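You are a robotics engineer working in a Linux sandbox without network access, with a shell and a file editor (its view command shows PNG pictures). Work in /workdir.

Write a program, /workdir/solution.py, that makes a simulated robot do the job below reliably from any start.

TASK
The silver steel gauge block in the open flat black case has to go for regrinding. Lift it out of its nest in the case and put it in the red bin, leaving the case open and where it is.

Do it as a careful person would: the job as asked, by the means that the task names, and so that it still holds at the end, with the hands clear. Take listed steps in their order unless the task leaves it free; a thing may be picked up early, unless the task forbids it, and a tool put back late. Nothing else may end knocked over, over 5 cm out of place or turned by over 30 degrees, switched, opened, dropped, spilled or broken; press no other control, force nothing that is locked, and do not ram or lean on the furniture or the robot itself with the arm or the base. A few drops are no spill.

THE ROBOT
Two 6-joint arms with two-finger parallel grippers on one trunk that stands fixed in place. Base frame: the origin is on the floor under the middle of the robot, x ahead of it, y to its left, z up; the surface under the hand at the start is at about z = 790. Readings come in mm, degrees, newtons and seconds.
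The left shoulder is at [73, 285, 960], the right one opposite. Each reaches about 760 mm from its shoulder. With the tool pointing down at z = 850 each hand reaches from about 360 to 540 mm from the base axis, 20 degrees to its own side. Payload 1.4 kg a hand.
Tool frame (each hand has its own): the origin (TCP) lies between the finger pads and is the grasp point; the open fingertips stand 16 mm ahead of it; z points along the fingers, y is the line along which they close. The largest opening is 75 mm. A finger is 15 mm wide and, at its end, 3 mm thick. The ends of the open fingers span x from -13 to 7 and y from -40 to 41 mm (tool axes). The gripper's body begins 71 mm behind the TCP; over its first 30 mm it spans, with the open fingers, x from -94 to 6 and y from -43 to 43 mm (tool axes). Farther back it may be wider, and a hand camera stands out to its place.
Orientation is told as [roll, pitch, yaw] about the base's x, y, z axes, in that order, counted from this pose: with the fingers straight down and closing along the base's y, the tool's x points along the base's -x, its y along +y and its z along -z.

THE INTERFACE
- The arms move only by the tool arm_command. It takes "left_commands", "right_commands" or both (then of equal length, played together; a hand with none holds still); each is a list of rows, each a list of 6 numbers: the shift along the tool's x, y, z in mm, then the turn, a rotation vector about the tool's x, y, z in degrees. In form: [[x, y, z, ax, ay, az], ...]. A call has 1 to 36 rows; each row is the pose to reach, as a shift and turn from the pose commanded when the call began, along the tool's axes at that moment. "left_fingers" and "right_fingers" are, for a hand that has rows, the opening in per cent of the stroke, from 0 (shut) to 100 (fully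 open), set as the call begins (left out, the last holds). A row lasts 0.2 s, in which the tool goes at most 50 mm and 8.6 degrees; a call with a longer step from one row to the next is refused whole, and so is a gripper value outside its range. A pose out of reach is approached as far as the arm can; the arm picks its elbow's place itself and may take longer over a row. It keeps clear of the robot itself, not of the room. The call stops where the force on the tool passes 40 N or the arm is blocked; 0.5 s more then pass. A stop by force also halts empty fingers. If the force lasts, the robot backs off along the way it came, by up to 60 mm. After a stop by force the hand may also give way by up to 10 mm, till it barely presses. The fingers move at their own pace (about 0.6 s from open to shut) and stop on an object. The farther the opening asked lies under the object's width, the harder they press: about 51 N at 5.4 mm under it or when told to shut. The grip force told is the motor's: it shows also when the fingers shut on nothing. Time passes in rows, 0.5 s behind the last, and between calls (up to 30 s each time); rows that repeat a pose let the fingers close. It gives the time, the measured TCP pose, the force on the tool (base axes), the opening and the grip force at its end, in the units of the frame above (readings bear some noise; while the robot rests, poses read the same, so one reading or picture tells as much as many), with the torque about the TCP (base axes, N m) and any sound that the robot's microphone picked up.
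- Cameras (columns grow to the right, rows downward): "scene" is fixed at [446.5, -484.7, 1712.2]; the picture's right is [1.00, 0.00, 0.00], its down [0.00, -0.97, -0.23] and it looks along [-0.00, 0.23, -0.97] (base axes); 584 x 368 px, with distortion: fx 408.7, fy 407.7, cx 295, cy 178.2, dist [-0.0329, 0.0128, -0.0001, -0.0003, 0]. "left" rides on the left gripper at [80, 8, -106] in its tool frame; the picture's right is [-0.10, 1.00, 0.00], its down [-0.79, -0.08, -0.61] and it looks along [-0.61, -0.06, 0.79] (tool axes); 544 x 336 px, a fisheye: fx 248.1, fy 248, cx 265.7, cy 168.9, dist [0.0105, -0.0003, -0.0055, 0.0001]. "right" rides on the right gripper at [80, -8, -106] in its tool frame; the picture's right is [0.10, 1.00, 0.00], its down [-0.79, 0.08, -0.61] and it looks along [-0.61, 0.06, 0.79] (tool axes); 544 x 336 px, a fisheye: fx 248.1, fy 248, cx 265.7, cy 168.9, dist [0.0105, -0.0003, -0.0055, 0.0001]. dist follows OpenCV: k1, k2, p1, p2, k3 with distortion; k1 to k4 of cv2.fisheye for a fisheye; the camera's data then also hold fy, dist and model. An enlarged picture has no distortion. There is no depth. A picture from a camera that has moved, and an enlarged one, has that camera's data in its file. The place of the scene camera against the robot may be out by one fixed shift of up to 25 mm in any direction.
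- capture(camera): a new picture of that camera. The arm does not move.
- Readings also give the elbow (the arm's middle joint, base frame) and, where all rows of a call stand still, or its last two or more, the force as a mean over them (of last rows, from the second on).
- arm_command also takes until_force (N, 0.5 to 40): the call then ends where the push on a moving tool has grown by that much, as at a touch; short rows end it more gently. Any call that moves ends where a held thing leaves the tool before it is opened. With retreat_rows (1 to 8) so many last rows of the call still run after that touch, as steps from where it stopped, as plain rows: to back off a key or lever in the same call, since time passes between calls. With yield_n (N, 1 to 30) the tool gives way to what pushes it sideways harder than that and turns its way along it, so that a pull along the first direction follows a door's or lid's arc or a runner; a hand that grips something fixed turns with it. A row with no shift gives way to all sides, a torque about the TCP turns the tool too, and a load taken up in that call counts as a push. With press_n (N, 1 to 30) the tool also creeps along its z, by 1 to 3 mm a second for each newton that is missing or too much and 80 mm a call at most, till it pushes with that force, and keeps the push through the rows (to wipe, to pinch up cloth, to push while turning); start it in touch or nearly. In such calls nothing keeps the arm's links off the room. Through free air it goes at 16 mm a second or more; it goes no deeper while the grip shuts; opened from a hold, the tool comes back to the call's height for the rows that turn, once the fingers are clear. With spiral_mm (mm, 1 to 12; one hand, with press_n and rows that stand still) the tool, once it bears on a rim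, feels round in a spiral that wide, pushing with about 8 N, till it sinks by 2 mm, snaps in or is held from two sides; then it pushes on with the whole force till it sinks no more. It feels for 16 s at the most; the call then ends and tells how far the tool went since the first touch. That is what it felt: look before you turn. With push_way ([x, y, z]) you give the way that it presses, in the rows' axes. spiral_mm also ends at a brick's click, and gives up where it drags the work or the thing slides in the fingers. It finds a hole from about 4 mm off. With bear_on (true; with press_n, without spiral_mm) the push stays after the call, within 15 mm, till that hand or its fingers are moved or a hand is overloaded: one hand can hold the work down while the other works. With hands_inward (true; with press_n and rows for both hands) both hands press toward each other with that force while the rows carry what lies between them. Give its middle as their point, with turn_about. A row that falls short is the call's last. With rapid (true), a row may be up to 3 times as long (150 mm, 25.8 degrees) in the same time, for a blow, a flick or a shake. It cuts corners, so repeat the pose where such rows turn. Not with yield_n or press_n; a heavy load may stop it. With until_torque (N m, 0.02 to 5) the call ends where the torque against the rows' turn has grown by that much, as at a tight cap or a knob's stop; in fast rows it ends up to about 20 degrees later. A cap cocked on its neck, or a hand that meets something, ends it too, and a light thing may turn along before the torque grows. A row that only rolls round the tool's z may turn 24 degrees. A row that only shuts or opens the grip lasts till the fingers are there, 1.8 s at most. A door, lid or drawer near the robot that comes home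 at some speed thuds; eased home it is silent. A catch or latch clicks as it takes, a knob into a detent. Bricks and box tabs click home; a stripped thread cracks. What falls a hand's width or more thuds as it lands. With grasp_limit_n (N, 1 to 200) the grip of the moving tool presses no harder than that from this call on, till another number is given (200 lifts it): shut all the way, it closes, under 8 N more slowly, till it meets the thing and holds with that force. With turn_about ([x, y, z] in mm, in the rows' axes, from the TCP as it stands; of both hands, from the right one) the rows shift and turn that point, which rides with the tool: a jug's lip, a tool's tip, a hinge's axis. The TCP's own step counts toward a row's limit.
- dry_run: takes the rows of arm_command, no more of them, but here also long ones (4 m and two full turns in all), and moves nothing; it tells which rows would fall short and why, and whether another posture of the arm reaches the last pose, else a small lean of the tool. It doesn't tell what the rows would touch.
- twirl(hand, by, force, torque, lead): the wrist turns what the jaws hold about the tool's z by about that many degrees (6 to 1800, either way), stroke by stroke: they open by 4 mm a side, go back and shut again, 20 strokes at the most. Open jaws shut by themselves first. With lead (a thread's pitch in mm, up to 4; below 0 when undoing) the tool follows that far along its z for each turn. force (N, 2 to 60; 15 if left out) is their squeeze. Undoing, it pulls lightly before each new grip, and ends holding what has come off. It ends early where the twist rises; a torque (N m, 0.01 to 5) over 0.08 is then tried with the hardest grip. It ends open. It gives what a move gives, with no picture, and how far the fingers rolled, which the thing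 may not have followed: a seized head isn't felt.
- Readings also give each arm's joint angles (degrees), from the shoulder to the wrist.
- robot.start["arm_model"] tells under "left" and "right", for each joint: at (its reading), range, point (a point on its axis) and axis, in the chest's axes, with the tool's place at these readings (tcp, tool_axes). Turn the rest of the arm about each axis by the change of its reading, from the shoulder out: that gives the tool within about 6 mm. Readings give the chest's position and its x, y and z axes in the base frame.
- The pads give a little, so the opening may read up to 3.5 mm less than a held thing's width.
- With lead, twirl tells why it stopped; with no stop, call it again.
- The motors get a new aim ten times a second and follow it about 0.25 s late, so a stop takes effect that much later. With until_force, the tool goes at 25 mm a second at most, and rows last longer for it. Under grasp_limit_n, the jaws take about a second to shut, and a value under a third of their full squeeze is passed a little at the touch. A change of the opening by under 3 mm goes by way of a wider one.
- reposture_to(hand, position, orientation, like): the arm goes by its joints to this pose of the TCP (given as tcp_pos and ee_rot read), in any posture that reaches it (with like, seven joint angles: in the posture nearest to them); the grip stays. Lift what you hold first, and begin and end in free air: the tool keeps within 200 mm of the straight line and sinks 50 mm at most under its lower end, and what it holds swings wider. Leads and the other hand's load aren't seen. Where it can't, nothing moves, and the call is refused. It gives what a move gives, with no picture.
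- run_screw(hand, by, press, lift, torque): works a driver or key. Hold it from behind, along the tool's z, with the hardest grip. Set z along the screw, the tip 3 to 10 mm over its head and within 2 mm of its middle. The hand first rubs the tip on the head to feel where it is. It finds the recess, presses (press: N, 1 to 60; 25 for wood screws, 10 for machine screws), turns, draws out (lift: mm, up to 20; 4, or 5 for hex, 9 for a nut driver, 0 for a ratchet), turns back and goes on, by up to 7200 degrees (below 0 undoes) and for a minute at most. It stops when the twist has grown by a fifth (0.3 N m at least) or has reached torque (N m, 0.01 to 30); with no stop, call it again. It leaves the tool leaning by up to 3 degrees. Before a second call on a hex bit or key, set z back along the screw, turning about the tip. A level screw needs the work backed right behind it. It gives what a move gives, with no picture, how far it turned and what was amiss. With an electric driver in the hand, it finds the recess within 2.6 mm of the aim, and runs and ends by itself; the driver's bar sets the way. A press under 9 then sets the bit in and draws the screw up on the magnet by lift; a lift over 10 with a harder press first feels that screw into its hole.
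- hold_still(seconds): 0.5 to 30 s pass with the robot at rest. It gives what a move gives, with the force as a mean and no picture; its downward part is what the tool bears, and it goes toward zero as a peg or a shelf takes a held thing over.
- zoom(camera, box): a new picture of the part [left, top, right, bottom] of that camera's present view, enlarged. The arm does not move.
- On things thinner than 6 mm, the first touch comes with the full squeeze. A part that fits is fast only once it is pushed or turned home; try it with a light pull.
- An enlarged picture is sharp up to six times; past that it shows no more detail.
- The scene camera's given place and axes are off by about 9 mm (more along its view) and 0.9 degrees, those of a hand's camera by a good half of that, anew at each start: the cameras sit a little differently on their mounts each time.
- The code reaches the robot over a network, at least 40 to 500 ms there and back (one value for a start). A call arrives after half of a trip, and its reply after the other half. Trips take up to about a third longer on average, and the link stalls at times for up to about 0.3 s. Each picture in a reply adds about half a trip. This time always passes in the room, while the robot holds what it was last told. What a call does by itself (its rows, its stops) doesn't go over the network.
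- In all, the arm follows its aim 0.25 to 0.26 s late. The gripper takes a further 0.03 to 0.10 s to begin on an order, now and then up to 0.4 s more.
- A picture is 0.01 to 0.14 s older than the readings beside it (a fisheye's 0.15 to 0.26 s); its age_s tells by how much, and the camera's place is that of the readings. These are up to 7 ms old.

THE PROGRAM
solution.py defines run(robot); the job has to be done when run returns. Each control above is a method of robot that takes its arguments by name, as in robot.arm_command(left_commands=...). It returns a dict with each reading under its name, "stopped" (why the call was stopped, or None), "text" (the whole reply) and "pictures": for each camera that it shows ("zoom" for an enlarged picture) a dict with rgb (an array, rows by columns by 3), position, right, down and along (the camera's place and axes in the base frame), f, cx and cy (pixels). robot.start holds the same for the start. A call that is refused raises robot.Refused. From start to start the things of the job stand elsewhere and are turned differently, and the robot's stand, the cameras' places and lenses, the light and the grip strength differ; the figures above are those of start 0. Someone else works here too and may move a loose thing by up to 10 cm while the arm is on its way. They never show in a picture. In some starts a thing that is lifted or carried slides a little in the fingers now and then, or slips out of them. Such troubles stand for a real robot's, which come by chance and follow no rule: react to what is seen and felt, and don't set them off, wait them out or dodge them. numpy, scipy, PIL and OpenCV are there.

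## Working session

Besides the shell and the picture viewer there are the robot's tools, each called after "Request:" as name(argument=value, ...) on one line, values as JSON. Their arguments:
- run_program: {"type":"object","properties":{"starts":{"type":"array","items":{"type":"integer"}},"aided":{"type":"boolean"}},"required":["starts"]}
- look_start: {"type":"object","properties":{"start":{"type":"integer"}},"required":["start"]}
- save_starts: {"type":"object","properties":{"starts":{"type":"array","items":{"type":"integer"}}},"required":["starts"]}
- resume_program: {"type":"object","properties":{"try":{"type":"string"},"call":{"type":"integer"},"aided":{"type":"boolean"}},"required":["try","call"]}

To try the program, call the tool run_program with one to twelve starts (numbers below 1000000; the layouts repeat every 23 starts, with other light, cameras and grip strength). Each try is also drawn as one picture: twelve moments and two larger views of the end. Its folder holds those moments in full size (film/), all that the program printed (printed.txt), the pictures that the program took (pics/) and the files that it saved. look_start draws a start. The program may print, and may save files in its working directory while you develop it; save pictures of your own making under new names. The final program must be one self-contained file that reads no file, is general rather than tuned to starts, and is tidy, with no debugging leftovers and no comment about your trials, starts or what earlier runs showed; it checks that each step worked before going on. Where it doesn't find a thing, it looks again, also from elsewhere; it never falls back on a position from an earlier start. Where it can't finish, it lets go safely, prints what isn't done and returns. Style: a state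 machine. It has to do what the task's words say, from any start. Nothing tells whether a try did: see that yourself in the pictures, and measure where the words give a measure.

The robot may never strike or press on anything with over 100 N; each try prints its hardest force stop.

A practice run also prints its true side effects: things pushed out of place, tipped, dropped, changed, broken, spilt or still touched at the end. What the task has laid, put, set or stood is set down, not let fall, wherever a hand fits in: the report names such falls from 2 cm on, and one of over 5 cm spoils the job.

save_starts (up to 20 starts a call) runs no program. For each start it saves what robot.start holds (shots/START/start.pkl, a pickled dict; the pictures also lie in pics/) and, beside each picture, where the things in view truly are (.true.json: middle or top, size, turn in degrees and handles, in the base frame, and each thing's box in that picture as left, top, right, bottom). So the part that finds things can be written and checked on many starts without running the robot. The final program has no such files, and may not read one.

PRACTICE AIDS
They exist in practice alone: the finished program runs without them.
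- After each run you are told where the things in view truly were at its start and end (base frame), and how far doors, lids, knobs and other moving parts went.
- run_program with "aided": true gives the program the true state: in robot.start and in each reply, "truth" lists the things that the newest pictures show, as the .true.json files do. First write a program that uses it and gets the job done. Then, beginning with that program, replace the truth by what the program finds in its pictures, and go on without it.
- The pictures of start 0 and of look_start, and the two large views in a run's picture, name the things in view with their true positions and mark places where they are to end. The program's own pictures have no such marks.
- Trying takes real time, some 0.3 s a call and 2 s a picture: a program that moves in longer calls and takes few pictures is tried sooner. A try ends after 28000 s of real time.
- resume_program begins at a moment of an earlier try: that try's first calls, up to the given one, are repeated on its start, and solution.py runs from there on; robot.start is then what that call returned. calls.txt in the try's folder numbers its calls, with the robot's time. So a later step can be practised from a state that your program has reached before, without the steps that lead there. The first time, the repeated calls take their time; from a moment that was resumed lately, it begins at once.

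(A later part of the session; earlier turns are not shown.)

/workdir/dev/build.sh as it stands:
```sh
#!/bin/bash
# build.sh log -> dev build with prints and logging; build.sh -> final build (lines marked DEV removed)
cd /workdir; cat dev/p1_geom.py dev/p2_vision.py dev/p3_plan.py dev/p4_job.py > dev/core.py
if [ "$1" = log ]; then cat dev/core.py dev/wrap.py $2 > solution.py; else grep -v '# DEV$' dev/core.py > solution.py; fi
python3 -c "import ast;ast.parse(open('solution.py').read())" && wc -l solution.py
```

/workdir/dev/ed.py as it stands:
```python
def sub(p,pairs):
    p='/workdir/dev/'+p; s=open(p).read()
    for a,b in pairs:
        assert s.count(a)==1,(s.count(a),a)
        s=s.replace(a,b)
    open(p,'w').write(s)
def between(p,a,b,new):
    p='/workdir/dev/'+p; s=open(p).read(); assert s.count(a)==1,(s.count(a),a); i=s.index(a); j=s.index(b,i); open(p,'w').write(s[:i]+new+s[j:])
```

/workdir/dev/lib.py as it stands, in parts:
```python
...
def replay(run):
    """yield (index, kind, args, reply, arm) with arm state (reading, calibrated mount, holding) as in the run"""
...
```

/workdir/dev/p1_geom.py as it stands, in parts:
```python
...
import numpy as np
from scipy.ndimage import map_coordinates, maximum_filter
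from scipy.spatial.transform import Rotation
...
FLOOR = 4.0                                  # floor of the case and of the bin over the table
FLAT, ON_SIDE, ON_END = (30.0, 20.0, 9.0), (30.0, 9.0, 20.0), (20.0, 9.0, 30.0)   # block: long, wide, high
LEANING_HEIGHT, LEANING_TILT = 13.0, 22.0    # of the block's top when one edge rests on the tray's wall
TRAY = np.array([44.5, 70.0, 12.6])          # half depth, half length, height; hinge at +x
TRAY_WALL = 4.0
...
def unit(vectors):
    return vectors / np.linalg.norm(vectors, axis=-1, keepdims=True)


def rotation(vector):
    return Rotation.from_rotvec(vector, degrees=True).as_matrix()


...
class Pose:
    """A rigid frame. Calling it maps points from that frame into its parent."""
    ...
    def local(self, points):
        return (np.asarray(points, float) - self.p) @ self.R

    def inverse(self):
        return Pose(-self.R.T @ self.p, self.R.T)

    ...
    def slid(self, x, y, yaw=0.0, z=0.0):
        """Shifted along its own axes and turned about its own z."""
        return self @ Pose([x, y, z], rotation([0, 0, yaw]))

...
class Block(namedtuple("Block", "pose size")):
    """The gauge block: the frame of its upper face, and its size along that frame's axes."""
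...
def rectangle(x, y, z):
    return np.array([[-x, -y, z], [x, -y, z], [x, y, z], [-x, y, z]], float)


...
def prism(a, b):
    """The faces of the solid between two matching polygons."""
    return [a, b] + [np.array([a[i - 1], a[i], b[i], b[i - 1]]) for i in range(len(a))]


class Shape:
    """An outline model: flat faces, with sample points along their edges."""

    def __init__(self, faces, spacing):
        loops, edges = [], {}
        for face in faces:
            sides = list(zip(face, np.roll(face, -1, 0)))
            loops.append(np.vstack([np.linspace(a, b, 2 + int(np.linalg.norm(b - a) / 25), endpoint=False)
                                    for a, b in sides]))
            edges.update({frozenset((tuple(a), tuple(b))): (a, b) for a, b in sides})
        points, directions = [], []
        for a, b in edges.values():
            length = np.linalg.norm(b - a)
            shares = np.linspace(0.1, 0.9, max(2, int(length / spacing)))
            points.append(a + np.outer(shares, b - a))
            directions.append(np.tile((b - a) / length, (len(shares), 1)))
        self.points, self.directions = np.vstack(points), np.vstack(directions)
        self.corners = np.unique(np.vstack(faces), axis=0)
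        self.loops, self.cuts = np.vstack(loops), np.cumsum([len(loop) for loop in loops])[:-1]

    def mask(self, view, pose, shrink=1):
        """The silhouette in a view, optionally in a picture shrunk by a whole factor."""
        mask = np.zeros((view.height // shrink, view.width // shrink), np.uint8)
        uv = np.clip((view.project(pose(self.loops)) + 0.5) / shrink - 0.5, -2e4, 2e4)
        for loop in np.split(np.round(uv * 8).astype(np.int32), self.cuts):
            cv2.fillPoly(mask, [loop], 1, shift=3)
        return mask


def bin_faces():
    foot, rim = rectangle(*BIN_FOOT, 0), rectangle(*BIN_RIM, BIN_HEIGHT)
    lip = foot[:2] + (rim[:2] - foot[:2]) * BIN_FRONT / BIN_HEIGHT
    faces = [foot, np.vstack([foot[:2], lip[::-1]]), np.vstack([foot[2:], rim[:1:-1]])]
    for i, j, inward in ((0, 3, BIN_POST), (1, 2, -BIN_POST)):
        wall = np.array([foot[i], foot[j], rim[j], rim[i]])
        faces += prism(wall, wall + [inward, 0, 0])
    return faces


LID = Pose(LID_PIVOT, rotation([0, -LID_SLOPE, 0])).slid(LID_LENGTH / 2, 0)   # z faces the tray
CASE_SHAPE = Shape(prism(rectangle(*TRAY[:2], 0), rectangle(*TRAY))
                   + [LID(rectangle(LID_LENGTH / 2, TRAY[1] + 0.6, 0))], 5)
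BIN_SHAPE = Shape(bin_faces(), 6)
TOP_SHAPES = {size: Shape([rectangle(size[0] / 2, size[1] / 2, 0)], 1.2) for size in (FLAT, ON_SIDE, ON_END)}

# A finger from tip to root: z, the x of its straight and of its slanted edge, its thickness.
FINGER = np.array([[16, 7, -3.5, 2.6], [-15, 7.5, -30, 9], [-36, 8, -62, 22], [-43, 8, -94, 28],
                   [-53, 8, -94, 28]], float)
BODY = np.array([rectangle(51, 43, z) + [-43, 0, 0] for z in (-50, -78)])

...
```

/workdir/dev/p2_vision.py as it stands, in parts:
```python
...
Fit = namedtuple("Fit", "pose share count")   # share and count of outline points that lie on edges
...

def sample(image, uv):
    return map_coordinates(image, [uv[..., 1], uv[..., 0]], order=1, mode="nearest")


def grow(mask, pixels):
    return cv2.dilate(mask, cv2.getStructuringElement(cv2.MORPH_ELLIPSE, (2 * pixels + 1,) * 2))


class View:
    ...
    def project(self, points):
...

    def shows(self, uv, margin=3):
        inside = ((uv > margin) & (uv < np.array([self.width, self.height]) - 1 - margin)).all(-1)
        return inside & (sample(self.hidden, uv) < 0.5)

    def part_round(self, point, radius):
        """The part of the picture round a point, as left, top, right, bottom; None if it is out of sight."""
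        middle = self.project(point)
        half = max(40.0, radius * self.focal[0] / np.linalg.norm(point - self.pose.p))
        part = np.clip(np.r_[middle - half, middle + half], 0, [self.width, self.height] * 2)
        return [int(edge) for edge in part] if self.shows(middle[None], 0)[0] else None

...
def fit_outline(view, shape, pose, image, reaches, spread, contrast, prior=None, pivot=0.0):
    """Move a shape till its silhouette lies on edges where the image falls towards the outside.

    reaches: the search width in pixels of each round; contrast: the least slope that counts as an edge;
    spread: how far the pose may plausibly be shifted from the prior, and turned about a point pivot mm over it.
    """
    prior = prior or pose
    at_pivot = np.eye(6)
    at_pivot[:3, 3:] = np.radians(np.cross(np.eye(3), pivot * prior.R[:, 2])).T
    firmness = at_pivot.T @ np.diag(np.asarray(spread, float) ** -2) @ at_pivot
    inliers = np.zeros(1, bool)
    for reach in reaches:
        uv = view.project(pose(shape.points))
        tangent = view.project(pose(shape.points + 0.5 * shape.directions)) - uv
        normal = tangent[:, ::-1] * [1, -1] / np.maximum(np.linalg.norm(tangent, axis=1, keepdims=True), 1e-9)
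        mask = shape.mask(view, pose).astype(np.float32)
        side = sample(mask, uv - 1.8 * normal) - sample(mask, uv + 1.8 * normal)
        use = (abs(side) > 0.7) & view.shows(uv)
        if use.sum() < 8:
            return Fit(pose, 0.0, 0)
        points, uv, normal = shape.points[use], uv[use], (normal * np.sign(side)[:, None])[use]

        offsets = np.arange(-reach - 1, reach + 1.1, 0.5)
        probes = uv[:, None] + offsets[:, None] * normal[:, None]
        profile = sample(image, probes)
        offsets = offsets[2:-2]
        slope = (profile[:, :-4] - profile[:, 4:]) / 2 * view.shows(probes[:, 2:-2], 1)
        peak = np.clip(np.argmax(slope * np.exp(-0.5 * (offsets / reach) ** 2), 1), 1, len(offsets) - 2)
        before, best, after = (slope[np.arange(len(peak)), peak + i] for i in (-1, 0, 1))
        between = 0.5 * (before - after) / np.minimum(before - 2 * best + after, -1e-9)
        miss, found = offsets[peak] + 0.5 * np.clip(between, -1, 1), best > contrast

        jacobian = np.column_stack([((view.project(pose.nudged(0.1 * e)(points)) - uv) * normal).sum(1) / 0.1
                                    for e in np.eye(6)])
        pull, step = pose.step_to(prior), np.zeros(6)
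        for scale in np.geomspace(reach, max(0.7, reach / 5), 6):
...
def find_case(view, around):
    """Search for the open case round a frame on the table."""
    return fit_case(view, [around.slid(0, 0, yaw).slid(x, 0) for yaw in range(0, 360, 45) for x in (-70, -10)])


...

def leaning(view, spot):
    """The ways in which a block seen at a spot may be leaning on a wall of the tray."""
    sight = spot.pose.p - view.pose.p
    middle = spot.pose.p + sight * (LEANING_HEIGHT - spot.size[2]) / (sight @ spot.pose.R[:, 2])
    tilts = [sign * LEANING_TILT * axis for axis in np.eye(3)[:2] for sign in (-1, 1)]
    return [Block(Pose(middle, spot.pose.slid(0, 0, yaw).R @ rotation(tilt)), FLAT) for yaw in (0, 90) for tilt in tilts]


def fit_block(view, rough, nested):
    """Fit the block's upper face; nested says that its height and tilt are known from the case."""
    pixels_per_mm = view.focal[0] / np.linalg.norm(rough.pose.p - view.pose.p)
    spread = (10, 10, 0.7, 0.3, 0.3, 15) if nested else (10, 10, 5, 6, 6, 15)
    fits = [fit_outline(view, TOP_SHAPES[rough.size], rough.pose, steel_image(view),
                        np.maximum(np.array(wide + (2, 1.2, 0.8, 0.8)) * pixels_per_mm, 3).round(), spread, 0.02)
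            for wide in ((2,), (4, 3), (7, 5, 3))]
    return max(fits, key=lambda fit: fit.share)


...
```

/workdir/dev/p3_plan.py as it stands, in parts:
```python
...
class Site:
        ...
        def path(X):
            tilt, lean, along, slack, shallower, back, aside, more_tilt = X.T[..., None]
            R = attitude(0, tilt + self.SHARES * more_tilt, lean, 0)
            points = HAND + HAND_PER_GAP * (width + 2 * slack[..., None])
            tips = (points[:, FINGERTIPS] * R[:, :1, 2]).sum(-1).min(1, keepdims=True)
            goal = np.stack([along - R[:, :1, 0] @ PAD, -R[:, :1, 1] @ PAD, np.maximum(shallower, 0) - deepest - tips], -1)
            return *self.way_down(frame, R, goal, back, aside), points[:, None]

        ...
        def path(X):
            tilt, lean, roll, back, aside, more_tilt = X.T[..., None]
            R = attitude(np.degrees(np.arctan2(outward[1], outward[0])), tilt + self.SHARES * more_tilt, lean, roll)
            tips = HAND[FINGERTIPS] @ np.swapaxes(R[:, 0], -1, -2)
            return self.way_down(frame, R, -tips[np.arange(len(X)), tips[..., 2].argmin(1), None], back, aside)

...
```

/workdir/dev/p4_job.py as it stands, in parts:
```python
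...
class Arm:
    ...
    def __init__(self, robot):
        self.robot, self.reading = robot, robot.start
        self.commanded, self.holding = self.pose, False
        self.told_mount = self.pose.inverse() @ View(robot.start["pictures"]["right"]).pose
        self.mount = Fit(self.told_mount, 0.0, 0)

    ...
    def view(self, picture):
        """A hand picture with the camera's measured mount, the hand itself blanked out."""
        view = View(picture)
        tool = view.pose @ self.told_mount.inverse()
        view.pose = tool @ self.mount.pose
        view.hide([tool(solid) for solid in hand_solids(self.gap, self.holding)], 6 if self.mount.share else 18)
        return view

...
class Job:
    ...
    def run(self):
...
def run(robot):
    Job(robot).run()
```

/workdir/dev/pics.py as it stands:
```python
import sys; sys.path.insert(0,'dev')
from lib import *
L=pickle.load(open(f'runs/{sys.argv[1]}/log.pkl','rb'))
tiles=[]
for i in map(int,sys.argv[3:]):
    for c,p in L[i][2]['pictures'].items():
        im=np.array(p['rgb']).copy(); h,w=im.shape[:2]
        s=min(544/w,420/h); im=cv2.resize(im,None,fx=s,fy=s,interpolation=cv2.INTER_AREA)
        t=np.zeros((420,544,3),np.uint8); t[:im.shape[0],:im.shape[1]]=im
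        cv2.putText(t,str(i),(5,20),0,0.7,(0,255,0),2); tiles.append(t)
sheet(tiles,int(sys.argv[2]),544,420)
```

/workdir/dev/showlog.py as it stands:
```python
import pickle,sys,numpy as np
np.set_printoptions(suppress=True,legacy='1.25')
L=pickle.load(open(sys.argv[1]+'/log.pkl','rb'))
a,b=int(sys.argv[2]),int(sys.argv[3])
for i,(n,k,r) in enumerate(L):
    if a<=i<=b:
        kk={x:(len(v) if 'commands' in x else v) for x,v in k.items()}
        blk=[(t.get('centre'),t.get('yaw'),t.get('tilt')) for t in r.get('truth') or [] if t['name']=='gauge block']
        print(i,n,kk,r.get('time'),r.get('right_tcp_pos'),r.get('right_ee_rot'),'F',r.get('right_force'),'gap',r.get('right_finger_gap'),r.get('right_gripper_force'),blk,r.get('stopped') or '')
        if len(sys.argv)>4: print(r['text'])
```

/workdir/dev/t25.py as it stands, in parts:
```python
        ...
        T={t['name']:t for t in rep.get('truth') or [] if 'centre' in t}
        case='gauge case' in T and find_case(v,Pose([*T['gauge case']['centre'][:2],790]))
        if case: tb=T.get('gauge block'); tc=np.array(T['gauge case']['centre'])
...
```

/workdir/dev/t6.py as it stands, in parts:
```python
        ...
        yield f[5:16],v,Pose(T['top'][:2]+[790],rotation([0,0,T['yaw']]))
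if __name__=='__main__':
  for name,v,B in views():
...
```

```bash
cd /workdir && cat runs/025_start60/log.txt | cut -c1-220 | sed -n '/inject/,$p' | head -50; echo -----; cat runs/025_start61/log.txt | cut -c1-220 | sed -n '/ lift/,$p' | head -40; python3 dev/showlog.py runs/025_start60 40 62 | cut -c1-100; python3 dev/showlog.py runs/025_start61 40 52 | cut -c1-100
```

```text
inject lean (0, -61)
      TRUTH gauge block ([550.0, -190.0, 803.0], -90.0, 35)
the block has slipped out of the fingers
  44.9 s  verify
      scene blocks [((20.0, 9.0, 30.0), array([ 26., 120.,  34.]), 0.71, 17), ((20.0, 9.0, 30.0), array([-12., 119.,  34.]), 0.7, 32), ((30.0, 9.0, 20.0), array([ 37., 120.,  24.]), 0.85, 28), ((30.0, 9.0, 20.0), array([
  53.6 s  view_block
      sight [ 554. -185.  793.] bin [ 513.6 -357.5  785.4] case [ 565.8 -118.5  795.4]
      block (30.0, 20.0, 9.0) False (array([ 560.8, -179.9,  814.3]), 0.72, 59, array([-3.2, -4.1,  8.1,  2.6,  0.3,  0.2])) in case [ -3. -61.  21.] [  1.  -4. 100.]
      block (30.0, 20.0, 9.0) False (array([ 560.6, -176.6,  813.4]), 1.0, 82, array([ -1. ,  -0. ,   3.3, -12.5,  -0.7,  -0.7])) in case [ -3. -58.  20.] [-1. 57. 82.]
  58.6 s  plan
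      grasp 30 5.6 31 [ 556. -172.  823.   31.  -28.   -3.]
      release 8 22.5 [ 519. -381.  821.   -6.   11. -108.]
  58.6 s  approach
      scene change 0
      case [-5.4  0.8 -2.2  1.5 -0.9  0.7]
      block (30.0, 20.0, 9.0) False (array([ 555. , -175.8,  810. ]), 1.0, 82, array([-0.7,  0.5,  0.3, -1. ,  0.6, -0.2])) in case [ -4. -57.  21.] [-0. 58. 81.]
  69.9 s  view_block
      sight [ 562. -175.  790.] bin [ 515.7 -356.6  784.3] case [ 567.1 -117.4  796.8]
      block (30.0, 20.0, 9.0) False (array([590.8, -45.2, 818.7]), 0.16, 13, array([ 1. ,  1. ,  0.3, -1. , -0.1,  2. ])) in case [23. 74. 17.] [-23.  31.  92.]
      block (30.0, 20.0, 9.0) False (array([589.5, -45.7, 818.4]), 0.15, 12, array([-0.4,  0.6,  0. , -0.4, -0.4, -3.3])) in case [22. 73. 17.] [ 19. -31.  93.]
      block (30.0, 20.0, 9.0) False (array([590.4, -45.1, 818.6]), 0.16, 13, array([0.6, 1.2, 0.3, 0.4, 0.3, 4.4])) in case [23. 74. 17.] [-28. -25.  93.]
      block (30.0, 20.0, 9.0) False (array([589.2, -44.6, 818.5]), 0.24, 20, array([ -0.6,   1.7,   0.2,  -1.4,   1.1, -14.8])) in case [22. 74. 17.] [36. 17. 92.]
      block (30.0, 20.0, 9.0) False (array([588.5, -40.9, 819. ]), 0.13, 11, array([-1.3,  5.3,  0.6,  0.6,  0.3, -3.9])) in case [21. 78. 17.] [-32. -21.  93.]
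      block (30.0, 20.0, 9.0) False (array([589.2, -40.7, 819.1]), 0.21, 17, array([ -0.7,   5.6,   0.8,  -2.2,   2. , -19.4])) in case [21. 78. 18.] [38. 15. 91.]
      block (30.0, 20.0, 9.0) False (array([586.9, -42. , 818.5]), 0.13, 11, array([-2.9,  4.3,  0.2,  0.6,  0.8, -0.1])) in case [19. 77. 17.] [ 23. -31.  92.]
      block (30.0, 20.0, 9.0) False (array([587.4, -46.2, 817.9]), 0.17, 14, array([-2.5,  0.1, -0.4, -0.9, -0.4, 11.1])) in case [20. 73. 17.] [-27.  26.  93.]
      block (20.0, 9.0, 30.0) False (array([580. , -59.6, 834.2]), 0.2, 9, array([ 1.7, -2.2, -0.1,  0.2,  0.3, -5.9])) in case [13. 60. 34.] [  0.   0. 100.]
      block (30.0, 20.0, 9.0) False (array([565. , -45.5, 817.1]), 0.15, 12, array([-1.4,  0.3, -0.2,  0.4, -0.1,  2.5])) in case [-3. 73. 17.] [-23.  28.  93.]
      block (30.0, 20.0, 9.0) False (array([565.9, -45.3, 817.3]), 0.16, 13, array([-0.5,  0.4, -0. ,  0.4,  0.6, -3.7])) in case [-2. 73. 17.] [ 21. -32.  92.]
      block (30.0, 20.0, 9.0) False (array([567.4, -44.9, 817.5]), 0.17, 14, array([ 1. ,  0.9,  0.3,  0.1,  0.2, -2.7])) in case [-0. 73. 17.] [-31. -20.  93.]
      block (30.0, 20.0, 9.0) False (array([565.6, -44.5, 817.3]), 0.33, 27, array([ -0.7,   1.3,   0.1,  -1.9,   2.2, -19.8])) in case [-2. 74. 17.] [39. 15. 91.]
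      block (30.0, 20.0, 9.0) False (array([563.3, -45.8, 816.8]), 0.15, 12, array([-3.1, -0.1, -0.5,  0.4,  0. , -0.4])) in case [-4. 72. 17.] [-30. -22.  93.]
      block (30.0, 20.0, 9.0) False (array([566.3, -40.3, 818.2]), 0.2, 16, array([ -0. ,   5.5,   0.9,  -2.2,   2. , -19.6])) in case [-1. 78. 18.] [38. 15. 91.]
      block (30.0, 20.0, 9.0) False (array([564.7, -41.6, 817.7]), 0.13, 11, array([-1.7,  4.1,  0.4,  0.1,  0.3,  1.4])) in case [-3. 77. 17.] [ 23. -30.  92.]
      block (30.0, 20.0, 9.0) False (array([565.9, -46.5, 817.1]), 0.18, 15, array([-0.4, -0.8, -0.2, -1.1, -0.1,  0.1])) in case [-2. 72. 17.] [-22.  32.  92.]
      block (20.0, 9.0, 30.0) False (array([555.6, -58.7, 832.9]), 0.17, 8, array([-0.8, -1.7, -0.4, -0.8, -0.3,  0.2])) in case [-11.  60.  34.] [ -1.   1. 100.]
      block (30.0, 20.0, 9.0) False (array([ 561.1, -180.8,  815.3]), 0.68, 56, array([-4. , -3.8,  8.4,  2.7,  1. , -0.2])) in case [ -4. -62.  22.] [  2.  -5. 100.]
      block (30.0, 20.0, 9.0) False (array([ 561.3, -177.4,  813.2]), 1.0, 82, array([ -0.3,  -0.3,   2.5, -12.8,  -0.3,  -1.1])) in case [ -4. -59.  20.] [-1. 57. 82.]
  72.3 s  plan
      grasp 31 5.1 30 [ 557. -173.  823.   31.  -28.   -3.]
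      release 8 22.5 [ 519. -381.  821.   -6.   11. -108.]
  72.3 s  approach
      scene change 0
      case [-6.1 -1.  -3.1  0.9 -0.8  0.5]
      block (30.0, 20.0, 9.0) False (array([ 555.5, -176.5,  810.4]), 1.0, 82, array([-0. ,  2.2,  1.3, -0.7,  0.5,  0.2])) in case [ -4. -57.  21.] [-0. 58. 81.]
  84.0 s  view_block
      sight [ 563. -176.  790.] bin [ 514.1 -358.3  783.6] case [ 566.5 -119.1  794.8]
      block (30.0, 20.0, 9.0) False (array([570.3, -45. , 815.4]), 0.18, 15, array([ 1. ,  1.3,  0.4, -0. ,  0.5, -1. ])) in case [ 3. 75. 17.] [-15. -34.  93.]
      block (30.0, 20.0, 9.0) False (array([569.7, -45.2, 815.2]), 0.32, 26, array([ 0.4,  1.1,  0.2, -0.4, -2.5, 23.3])) in case [ 2. 75. 17.] [-2. 36. 93.]
      block (30.0, 20.0, 9.0) False (array([569. , -46.3, 815. ]), 0.18, 15, array([-0.3,  0.1, -0. , -0.3, -0.4,  8. ])) in case [ 1. 74. 17.] [ 36. -10.  93.]
-----
  37.1 s  lift
      TRUTH gauge block ([601.0, -119.0, 819.0], -89.0, 0)
      TRUTH gauge block ([602.0, -150.0, 823.0], -90.0, 1)
      TRUTH gauge block ([602.0, -152.0, 824.0], -90.0, 1)
      TRUTH gauge block ([605.0, -152.0, 820.0], -89.0, 2)
      TRUTH gauge block ([602.0, -154.0, 813.0], -89.0, 1)
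      TRUTH gauge block ([600.0, -154.0, 808.0], -89.0, 1)
inject lean (0, -74)
      TRUTH gauge block ([601.0, -157.0, 800.0], -89.0, 47)
the block has slipped out of the fingers
  48.4 s  verify
      scene blocks [((20.0, 9.0, 30.0), array([ -50., -117.,   34.]), 0.35, 16), ((20.0, 9.0, 30.0), array([  42., -118.,   34.]), 0.41, 19), ((30.0, 9.0, 20.0), array([ -47., -119.,   24.]), 0.36, 23), ((20.0, 9.0, 30.0
  57.8 s  view_block
      sight [ 602. -150.  790.] bin [ 543.5 -381.4  790.2] case [609.2 -74.2 788.3]
      block (30.0, 9.0, 20.0) False (array([625.4, -49.6, 812.6]), 0.22, 14, array([ 2.3,  0.4,  0.4, -0.2, -0.1,  3.7])) in case [16. 25. 24.] [ -0.   0. 100.]
      block (20.0, 9.0, 30.0) False (array([617.4, -37. , 822.2]), 0.48, 22, array([ -1.9,   2.8,   0.1,   1.1,   1.5, -18.8])) in case [ 8. 37. 34.] [  3.  -2. 100.]
      block (30.0, 9.0, 20.0) False (array([ 721.7, -134.4,  813.9]), 0.44, 28, array([-0.3,  0.2, -0.2, -0.2, -0.8,  7.7])) in case [114. -58.  24.] [ -2.   0. 100.]
      block (20.0, 9.0, 30.0) False (array([ 722.9, -135.8,  823.4]), 0.54, 25, array([ 1. , -0.3, -0.7, -2.5, -3.4,  7. ])) in case [116. -59.  33.] [ -6.   4. 100.]
      block (30.0, 20.0, 9.0) False (array([ 609.4, -151.8,  806.8]), 0.4, 33, array([ 2.2, -2.9,  0.6, -0.3, -1.9,  1.6])) in case [  2. -78.  18.] [-4. 38. 92.]
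      block (30.0, 20.0, 9.0) False (array([ 606.9, -153.6,  805.9]), 0.41, 34, array([-0.3, -4.7, -0.3,  2.4,  0.3,  2.1])) in case [ -0. -80.  17.] [  2. -41.  91.]
      block (30.0, 20.0, 9.0) False (array([ 605.7, -153.3,  805.8]), 0.37, 30, array([-1.6, -4.4, -0.4, -0.6,  1.2, -4. ])) in case [ -1. -79.  17.] [-35.   4.  93.]
      block (30.0, 20.0, 9.0) False (array([ 611.6, -153.4,  806.5]), 0.34, 28, array([ 4.4, -4.5,  0.3, -0.3,  1.3,  8.7])) in case [  5. -79.  17.] [39.  6. 92.]
      block (30.0, 20.0, 9.0) False (array([ 609.6, -150. ,  806.4]), 0.17, 14, array([ 2.4, -1.1,  0.2,  1.1, -0.5, -2.4])) in case [  3. -76.  17.] [-38.  -0.  92.]
      block (30.0, 20.0, 9.0) False (array([ 606.6, -150. ,  806.2]), 0.2, 16, array([-0.6, -1.1,  0. ,  1.2, -1.8,  5.2])) in case [ -0. -76.  17.] [34.  1. 94.]
      block (30.0, 20.0, 9.0) False (array([ 603.2, -149.9,  805.3]), 0.26, 21, array([-4.1, -1. , -0.9, -1.1,  0.5,  1.9])) in case [ -4. -76.  16.] [  2. -36.  93.]
      block (30.0, 20.0, 9.0) False (array([ 607.5, -153.6,  804.6]), 0.38, 31, array([  0.3,  -4.7,  -1.6, -10.4,  -0.4,   1.4])) in case [  1. -80.  15.] [-2. 54. 84.]
      block (30.0, 20.0, 9.0) False (array([ 603.4, -151.9,  806.9]), 0.34, 28, array([ 0.9, -2.7,  0.7, -0.6, -2.6,  1.2])) in case [ -4. -78.  18.] [-5. 38. 92.]
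      block (30.0, 20.0, 9.0) False (array([ 597.4, -155.5,  811.4]), 0.37, 30, array([-5. , -6.4,  5.2, -3.7,  1. , -0.3])) in case [ -9. -82.  22.] [  1. -31.  95.]
      block (30.0, 20.0, 9.0) False (array([ 601.7, -155.3,  810. ]), 0.37, 30, array([-0.8, -6.1,  3.8,  4.4,  0.4,  1.7])) in case [ -5. -81.  21.] [-37.  -8.  93.]
      block (30.0, 20.0, 9.0) False (array([ 599.3, -156.1,  813.6]), 0.63, 52, array([-3.2, -6.9,  7.5, 10.5, -3. ,  1.5])) in case [ -8. -82.  24.] [ 33. -16.  93.]
      block (30.0, 20.0, 9.0) False (array([ 602.3, -150. ,  805.8]), 0.24, 20, array([-0.2, -0.9, -0.3, -0.3,  0.9, -2.3])) in case [ -5. -76.  17.] [-36.   2.  93.]
      block (30.0, 20.0, 9.0) False (array([ 600.6, -150.1,  805.8]), 0.28, 23, array([-1.9, -0.9, -0.4, -0.5,  0.1,  6.3])) in case [ -7. -76.  17.] [37.  5. 93.]
      block (30.0, 20.0, 9.0) False (array([ 597.4, -150.1,  805.4]), 0.26, 21, array([-5.1, -1. , -0.8,  1.6,  0.4,  1.8])) in case [-10. -76.  16.] [  2. -40.  92.]
      block (30.0, 20.0, 9.0) False (array([ 607.8, -153.4,  804. ]), 0.4, 33, array([  5.3,  -4.3,  -2.1, -10.3,  -1. ,   1.1])) in case [  1. -79.  15.] [-3. 53. 85.]
      block (30.0, 9.0, 20.0) False (array([ 603.8, -149.8,  813.4]), 0.47, 30, array([ 1.2,  0.7,  0.3,  0. , -0.1,  2. ])) in case [ -3. -76.  24.] [ -0.  -0. 100.]
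      block (20.0, 9.0, 30.0) False (array([ 591.7, -152.4,  823.4]), 0.41, 19, array([ 0.3,  0.7,  0.3, -0.9, -0.3,  1.8])) in case [-15. -79.  34.] [ -1.   2. 100.]
  63.3 s  view_block
      sight [605. -76. 791.] bin [ 545.2 -380.8  787.8] case [608.5 -72.4 789.6]
      block (30.0, 20.0, 9.0) False (array([634.7, -25.5, 803.8]), 0.5, 41, array([ 0.9,  2.8,  0.6,  1.2, -0.3, -5.1])) in case [25. 48. 14.] [ -1.  -2. 100.]
      block (30.0, 9.0, 20.0) False (array([630.3, -32.2, 815.2]), 0.53, 34, array([ 2.9,  2. ,  1.2, -0.4, -1.4,  6. ])) in case [21. 41. 25.] [ -2.   0. 100.]
40 arm_command {'right_commands': 2} 39.4 [552.5, -189.3, 846.0] [4.1, -34.4, -3.5] F [4.2, 2.1, -1.
41 arm_command {'right_commands': 5} 41.0 [551.4, -187.3, 839.5] [4.6, -34.9, -3.4] F [-0.2, 0.5, 0.
42 arm_command {'right_commands': 4} 42.3 [548.5, -187.1, 827.7] [4.1, -33.7, -3.1] F [-2.0, -0.9, 0
43 arm_command {'right_commands': 3} 43.5 [548.5, -187.2, 827.8] [4.1, -33.7, -3.1] F [0.6, 0.3, 0.7
44 arm_command {'right_commands': 4, 'right_fingers': 29.333333333333332} 44.9 [548.5, -187.0, 827.8
45 arm_command {'right_commands': 8} 47.0 [553.5, -186.0, 970.7] [4.3, -34.4, -3.1] F [-0.1, 0.1, -2
46 arm_command {'right_commands': 21} 51.8 [234.1, -442.7, 1024.5] [-0.3, -1.9, -39.5] F [2.5, -0.8,
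47 arm_command {'right_commands': 4, 'right_fingers': 100.0} 53.6 [234.4, -442.9, 1024.5] [-0.3, -1.
48 capture {'camera': 'scene'} None None None F None gap None None [([550.0, -190.0, 803.0], -90.0, 
49 zoom {'camera': 'scene', 'box': [284, 188, 425, 330]} None None None F None gap None None [([550.
50 arm_command {'right_commands': 17} 58.6 [514.7, -197.1, 990.7] [0.1, -15.5, 12.4] F [-9.6, -3.5, 
51 capture {'camera': 'right'} None None None F None gap None None [([550.0, -190.0, 803.0], -90.0, 
52 zoom {'camera': 'right', 'box': [175, 0, 361, 160]} None None None F None gap None None [([550.0,
53 zoom {'camera': 'right', 'box': [233, 38, 313, 118]} None None None F None gap None None [([550.0
54 arm_command {'right_commands': 4, 'right_fingers': 41.60473060287087} 63.8 [515.1, -197.1, 991.1]
55 arm_command {'right_commands': 10} 66.3 [553.7, -177.4, 988.2] [-29.2, -30.7, 17.7] F [5.2, 2.4, 
56 capture {'camera': 'right'} None None None F None gap None None [([550.0, -190.0, 803.0], -90.0, 
57 arm_command {'right_commands': 5} 68.0 [549.4, -175.5, 932.8] [-29.3, -29.4, 17.4] F [-0.7, -1.2,
58 capture {'camera': 'scene'} None None None F None gap None None [([550.0, -190.0, 803.0], -90.0, 
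59 capture {'camera': 'right'} None None None F None gap None None [([550.0, -190.0, 803.0], -90.0, 
60 zoom {'camera': 'right', 'box': [293, 15, 373, 95]} None None None F None gap None None [([550.0,
61 arm_command {'right_commands': 5} 69.9 [552.8, -175.2, 989.4] [-29.2, -31.4, 17.4] F [-0.6, -1.3,
62 arm_command {'right_commands': 9} 72.3 [519.3, -187.4, 993.7] [-0.2, -16.9, 13.4] F [-13.7, -3.7,
40 arm_command {'right_commands': 3} 45.7 [597.2, -150.6, 824.4] [1.3, -32.0, -1.9] F [-6.2, -1.2, 0
41 arm_command {'right_commands': 3} 46.9 [597.2, -150.2, 824.7] [1.3, -32.0, -1.9] F [-1.2, 0.2, 0.
42 arm_command {'right_commands': 4, 'right_fingers': 29.333333333333332} 48.4 [597.2, -150.3, 824.5
43 arm_command {'right_commands': 9} 50.9 [593.0, -151.7, 971.2] [3.5, -37.7, -3.1] F [3.9, 1.7, 1.1
44 arm_command {'right_commands': 22} 55.9 [235.1, -442.7, 1023.3] [0.0, -1.6, -39.5] F [-0.7, 2.0, 
45 arm_command {'right_commands': 4, 'right_fingers': 100.0} 57.8 [235.2, -443.0, 1024.6] [-0.1, -1.
46 capture {'camera': 'scene'} None None None F None gap None None [([601.0, -157.0, 800.0], -89.0, 
47 zoom {'camera': 'scene', 'box': [227, 236, 307, 316]} None None None F None gap None None [([601.
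48 arm_command {'right_commands': 18} 63.3 [535.0, -179.4, 994.6] [0.0, -20.6, 14.2] F [-7.0, -2.0, 
49 capture {'camera': 'right'} None None None F None gap None None [([601.0, -157.0, 800.0], -89.0, 
50 zoom {'camera': 'right', 'box': [184, 0, 364, 150]} None None None F None gap None None [([601.0,
51 zoom {'camera': 'right', 'box': [294, 63, 374, 143]} None None None F None gap None None [([601.0
52 zoom {'camera': 'right', 'box': [216, 90, 296, 170]} None None None F None gap None None [([601.0
```

```bash
cd /workdir && python3 dev/showlog.py runs/025_start61 52 66 | cut -c1-70; python3 dev/pics.py 025_start61 3 46 50 53 && cp /tmp/a.png /tmp/b.png && python3 dev/pics.py 025_start60 3 52 53 60 && python3 -c "
import cv2,numpy as np
cv2.imwrite('/tmp/a.png',np.vstack([cv2.imread('/tmp/b.png'),cv2.imread('/tmp/a.png')]))"
```

```text
52 zoom {'camera': 'right', 'box': [216, 90, 296, 170]} None None None
53 zoom {'camera': 'right', 'box': [233, 29, 313, 109]} None None None
54 arm_command {'right_commands': 5} 67.4 [526.3, -117.1, 988.8] [0.0,
55 capture {'camera': 'right'} None None None F None gap None None [([
56 zoom {'camera': 'right', 'box': [182, 0, 361, 157]} None None None 
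57 zoom {'camera': 'right', 'box': [252, 59, 332, 139]} None None None
58 zoom {'camera': 'right', 'box': [258, 111, 338, 191]} None None Non
59 zoom {'camera': 'right', 'box': [178, 13, 258, 93]} None None None 
60 arm_command {'right_commands': 12} 72.9 [532.2, -358.8, 994.5] [-0.
61 capture {'camera': 'right'} None None None F None gap None None [([
62 zoom {'camera': 'right', 'box': [122, 0, 306, 138]} None None None 
63 zoom {'camera': 'right', 'box': [100, 0, 180, 76]} None None None F
64 zoom {'camera': 'right', 'box': [121, 0, 201, 79]} None None None F
65 arm_command {'right_commands': 5} 76.5 [505.4, -307.6, 984.7] [-0.5
66 capture {'camera': 'right'} None None None F None gap None None [([
```

View /tmp/a.png

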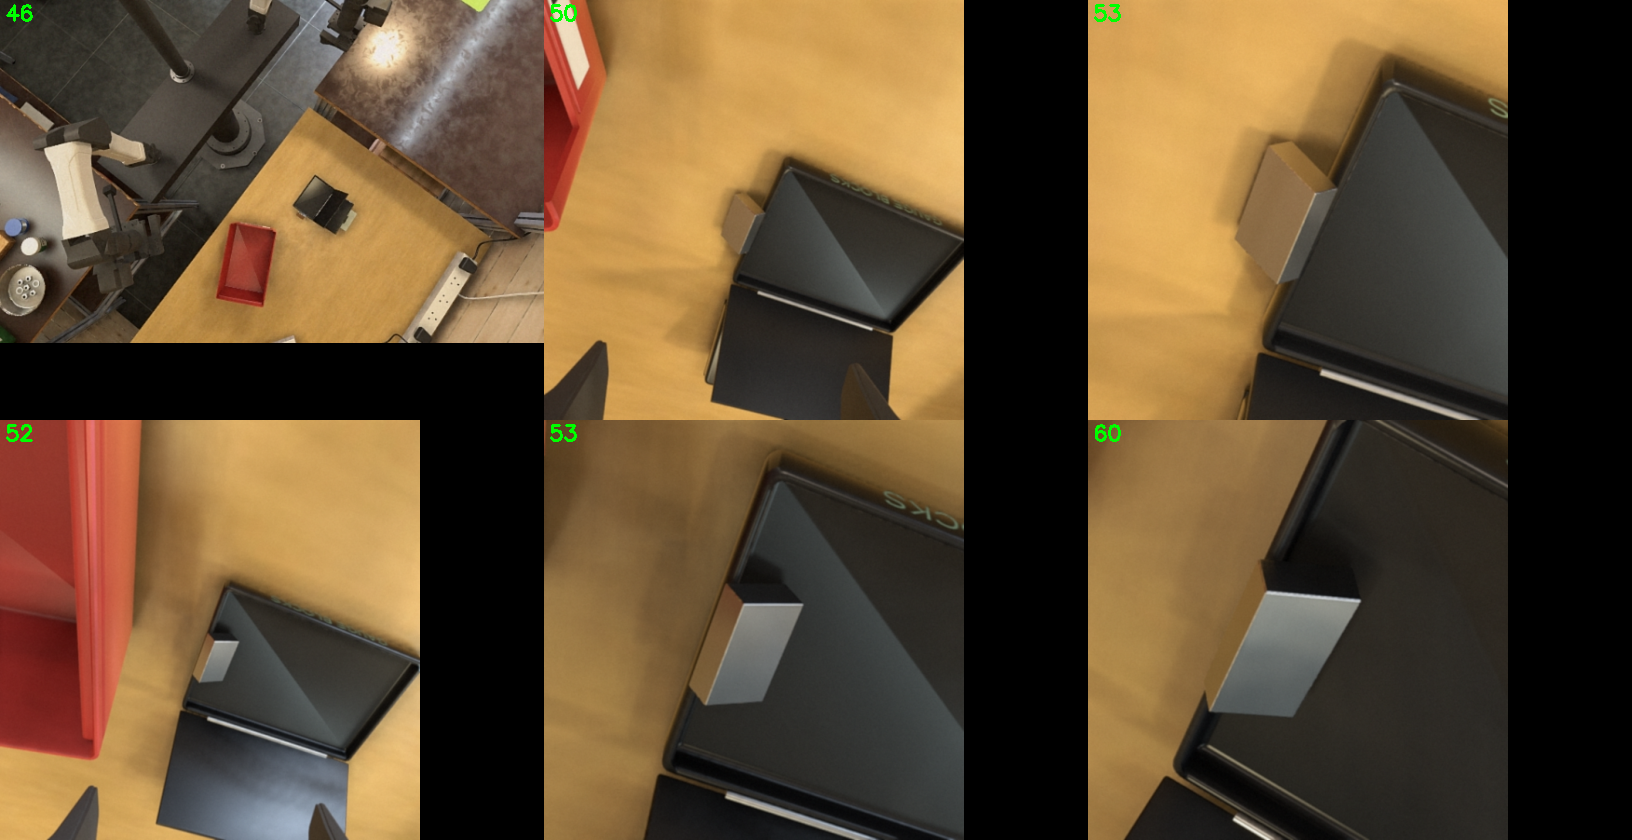

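```bash
cd /workdir/dev && python3 - <<'E'
from ed import *
sub('p1_geom.py',[
("LEANING_HEIGHT, LEANING_TILT = 13.0, 22.0    # of the block's top when one edge rests on the tray's wall\n",
 "LEANING_HEIGHT = 16.0                        # of the middle of the block's top when it leans on the tray's wall\n"),
("""        return mask


def bin_faces""","""        return mask

    def outward(self, view, pose, uv, normal):
        \"\"\"For each sample point: 1 or -1 if its normal leaves or enters the silhouette, 0 if it is not on it.\"\"\"
        mask = self.mask(view, pose).astype(np.float32)
        side = sample(mask, uv - 1.8 * normal) - sample(mask, uv + 1.8 * normal)
        return np.sign(side) * (abs(side) > 0.7)


class WireBlock(Shape):
    \"\"\"The whole block under the frame of its broad face, with all the edges that are in sight.\"\"\"

    def __init__(self):
        half = np.divide(FLAT, 2)
        super().__init__(prism(rectangle(*half[:2], 0), rectangle(*half[:2], -FLAT[2])), 1.5)
        middle = self.points + [0, 0, half[2]]
        self.faces = np.sign(middle) * np.isclose(abs(middle), half)   # the two faces that meet at each point

    def outward(self, view, pose, *_):
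        return (self.faces * unit(pose.local(view.pose.p) - self.points) > 0.08).any(1).astype(float)


def bin_faces"""),
("TOP_SHAPES =","WIRE_BLOCK = WireBlock()\nTOP_SHAPES ="),
("""class Shape:
""",'''def sample(image, uv):
    return map_coordinates(image, [uv[..., 1], uv[..., 0]], order=1, mode="nearest")


class Shape:
'''),
("""    def mask(self, view, pose, shrink=1):""",'''    def in_view(self, view, pose):
        """The sample points on the outline as seen: their indices, their pixels and their outward normals."""
        uv = view.project(pose(self.points))
        tangent = view.project(pose(self.points + 0.5 * self.directions)) - uv
        normal = tangent[:, ::-1] * [1, -1] / np.maximum(np.linalg.norm(tangent, axis=1, keepdims=True), 1e-9)
        outward = self.outward(view, pose, uv, normal)
        use = np.flatnonzero(outward * view.shows(uv))
        return use, uv[use], normal[use] * outward[use, None]

    def mask(self, view, pose, shrink=1):'''),
])
between('p2_vision.py',"def sample(image, uv):","def grow(","")
between('p2_vision.py',"        uv = view.project(pose(shape.points))\n","        peak = np.clip","""        use, uv, normal = shape.in_view(view, pose)
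        if len(use) < 8:
            return Fit(pose, 0.0, 0)
        points, offsets = shape.points[use], np.arange(-reach - 1, reach + 1.1, 0.5)
        probes = uv[:, None] + offsets[:, None] * normal[:, None]
        profiles = np.array([sample(channel, probes) for channel in image.reshape(-1, view.height, view.width)])
        falls, offsets = (profiles[..., :-4] - profiles[..., 4:]) / 2, offsets[2:-2]
        slope = (falls[0] if image.ndim == 2 else np.linalg.norm(falls, axis=0)) * view.shows(probes[:, 2:-2], 1)
""")
sub('p2_vision.py',[('''    """Move a shape till its silhouette lies on edges where the image falls towards the outside.
''','''    """Move a shape till its outline lies where the image falls towards the outside, or a colour image changes.
''')])
between('p2_vision.py',"def leaning(view, spot):","def fit_block(",'''def colours(view):
    return np.log(np.array([view.red, view.green, view.blue]) + 40)


def fit_leaning(view, rough):
    """Fit all the edges of a leaning block, whose faces may mirror anything."""
    reaches = np.maximum(np.array([2, 1.5, 1, 0.8, 0.8]) * view.pixels_per_mm(rough.pose.p), 3).round()
    return fit_outline(view, WIRE_BLOCK, rough.pose, colours(view), reaches, (10, 10, 5, 8, 8, 10), 0.03)


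def match_leaning(view, start, tilts, yaws):
    """The rough blocks that best match the colour edges in a view, turned about a start and shifted a little."""
    scale, angles = view.pixels_per_mm(start.p), np.radians(np.arange(0, 180, 15))
    down, right = np.gradient(gaussian_filter(colours(view), (0, scale / 5, scale / 5)), axis=(1, 2))
    across = np.array([np.linalg.norm(right * np.cos(angle) + down * np.sin(angle), axis=0) for angle in angles])
    edges = np.clip((across - np.roll(across, 6, 0)) * scale / 0.25, 0, 1)
    edges = maximum_filter(edges, (1, int(1.5 * scale), int(1.5 * scale)))
    shifts = np.mgrid[-14:15, -14:15].reshape(2, -1).T
    matches = []
    for pose in (start.slid(0, 0, yaw) @ Pose(R=rotation(tilt)) for yaw in yaws for tilt in tilts):
        _, uv, normal = WIRE_BLOCK.in_view(view, pose)
        u, v = np.clip(uv + scale * shifts[:, None], 0, [view.width - 1, view.height - 1]).round().astype(int).T
        slant = np.round(np.degrees(np.arctan2(normal[:, 1], normal[:, 0])) / 15).astype(int) % len(angles)
        scores = (edges[slant[:, None], v, u] - 0.4).sum(0)
        shift = view.pose.R[:, :2] @ shifts[np.argmax(scores)]
        matches.append((scores.max(), Block(Pose(pose.p + shift, pose.R), FLAT)))
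    return [block for _, block in sorted(matches, key=lambda match: -match[0])]


def spot_leaning(view, spot):
    """Rough blocks that lean on a wall at a spot, the likeliest first."""
    sight = spot.pose.p - view.pose.p
    middle = spot.pose.p + sight * (LEANING_HEIGHT - FLOOR - spot.size[2]) / (sight @ spot.pose.R[:, 2])
    tilts = [(25, 0, 0), (37, 0, 0), (49, 0, 0), (0, 18, 0), (0, 30, 0)]
    return match_leaning(view, Pose(middle, spot.pose.R), tilts, range(0, 360, 10))


''')
sub('p2_vision.py',[("    def shows(self, uv",'''    def pixels_per_mm(self, point):
        return self.focal[0] / np.linalg.norm(point - self.pose.p)

    def shows(self, uv'''),
("radius * self.focal[0] / np.linalg.norm(point - self.pose.p))","radius * self.pixels_per_mm(point))"),
("    pixels_per_mm = view.focal[0] / np.linalg.norm(rough.pose.p - view.pose.p)\n","    pixels_per_mm = view.pixels_per_mm(rough.pose.p)\n")])
sub('p1_geom.py',[("import map_coordinates,","import gaussian_filter, map_coordinates,")])
E
cd /workdir && dev/build.sh log dev/inject.py && cat > dev/t26.py <<'E'
# wire fit on all close zooms taken from the vantage; prints by whether the true block is in the zoom
import sys; sys.path.insert(0,'dev')
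from lib import *
from multiprocessing import Pool
def one(run):
    out=[]; case=None; tb=None; n_in=0; n_out=0
    for i,n,k,rep,a in replay(run):
        T={t['name']:t for t in rep.get('truth') or [] if 'centre' in t}
        tb=T.get('gauge block',tb)
        if 'gauge case' in T: tc=T['gauge case']
        if n=='capture' and k['camera']=='right':
            v=a.view(rep['pictures']['right']); case='todo'
        if n=='zoom' and k['camera']=='right' and k['box'][2]-k['box'][0]<=82 and a.pose.p[2]>960 and i>30:
            if case=='todo': case=find_case(v,Pose([*tc['centre'][:2],790]))
            if not case: continue
            z=a.view(rep['pictures']['zoom']); ray=z.pose.R[:,2]; pl=case.slid(0,0,z=13)
            p=z.pose.p+ray*(-pl.local(z.pose.p)[2]/(ray@pl.R[:,2]))
            tcp=Pose([*tc['centre'][:2],790],rotation([0,0,tc['yaw']+90])); true=tcp.local(tb['centre'])
            inside=np.linalg.norm(case.local(p)[:2]-true[:2])<20
            if abs(max(abs(case.local(p)[:2])-TRAY[:2]))>30: continue
            if inside: n_in+=1
            else: n_out+=1
            if (n_in if inside else n_out)>5: continue
            t0=time.time(); rs=spot_leaning(z,Block(Pose(p,case.R),FLAT)); fits=[fit_leaning(z,r) for r in rs[:4]]
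            f=max(fits,key=lambda f:f.count*f.share); rel=case.inverse()@f.pose
            im=np.array(rep['pictures']['zoom']['rgb']).copy()
            for u in WIRE_BLOCK.in_view(z,f.pose)[1]: cv2.circle(im,tuple(int(x) for x in u),2,(0,255,0),-1)
            cv2.putText(im,f'{run[-2:]} {i} {f.share:.2f}',(5,30),0,1,(0,255,255),2)
            out.append((inside,f"{run} {i} true {true.round()} {tb['yaw']-tc['yaw']} {tb['tilt']} | {[round(g.share,2) for g in fits]} n {f.count} mid {rel([0,0,-4.5]).round()} tilt {np.degrees(np.arccos(rel.R[2,2])):.0f} {time.time()-t0:.1f}s",im))
    return out
if __name__=='__main__':
    R=sum(Pool(4).map(one,sys.argv[1:]),[]); R.sort(key=lambda r:not r[0])
    for r in R: print('IN ' if r[0] else 'out',r[1])
    pickle.dump(R,open('/tmp/r26.pkl','wb'))
E
nproc; python3 dev/t26.py 023_start58 025_start59 025_start60 025_start61 025_start62 025_start63 025_start64 022_start47 2>&1 | grep -v fingers
```

```text
1508 solution.py
2
out 023_start58 128 true [-27.  20.  13.] 13.0 19 | [0.36, 0.3, 0.3, 0.44] n 52 mid [11. 80.  2.] tilt 21 0.7s
out 023_start58 129 true [-27.  20.  13.] 13.0 19 | [0.36, 0.41, 0.32, 0.32] n 48 mid [11. 81.  4.] tilt 34 0.7s
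out 023_start58 130 true [-27.  20.  13.] 13.0 19 | [0.29, 0.44, 0.44, 0.33] n 51 mid [15. 79.  2.] tilt 33 0.7s
out 023_start58 131 true [-27.  20.  13.] 13.0 19 | [0.45, 0.29, 0.45, 0.44] n 53 mid [16. 79.  2.] tilt 34 0.9s
out 023_start58 215 true [-27.  20.  13.] 13.0 19 | [0.0, 0.0, 0.0, 0.0] n 0 mid [ 39. -76.  11.] tilt 35 0.2s
out 025_start61 99 true [  0. -79.  10.] 1.0 47 | [0.59, 0.51, 0.85, 0.83] n 57 mid [ 57. -50.  10.] tilt 38 0.7s
out 025_start61 100 true [  0. -79.  10.] 1.0 47 | [0.0, 0.0, 0.0, 0.0] n 0 mid [ 61. -74.   4.] tilt 25 0.3s
out 025_start61 101 true [  0. -79.  10.] 1.0 47 | [0.64, 0.68, 0.58, 0.65] n 76 mid [ 55. -53.  11.] tilt 52 0.8s
out 025_start61 127 true [  0. -79.  10.] 1.0 47 | [0.49, 0.36, 0.45, 0.31] n 41 mid [26. 71.  8.] tilt 56 0.7s
out 025_start61 170 true [  0. -79.  10.] 1.0 47 | [0.0, 0.0, 0.0, 0.0] n 0 mid [-50. -20.   3.] tilt 25 0.3s
```

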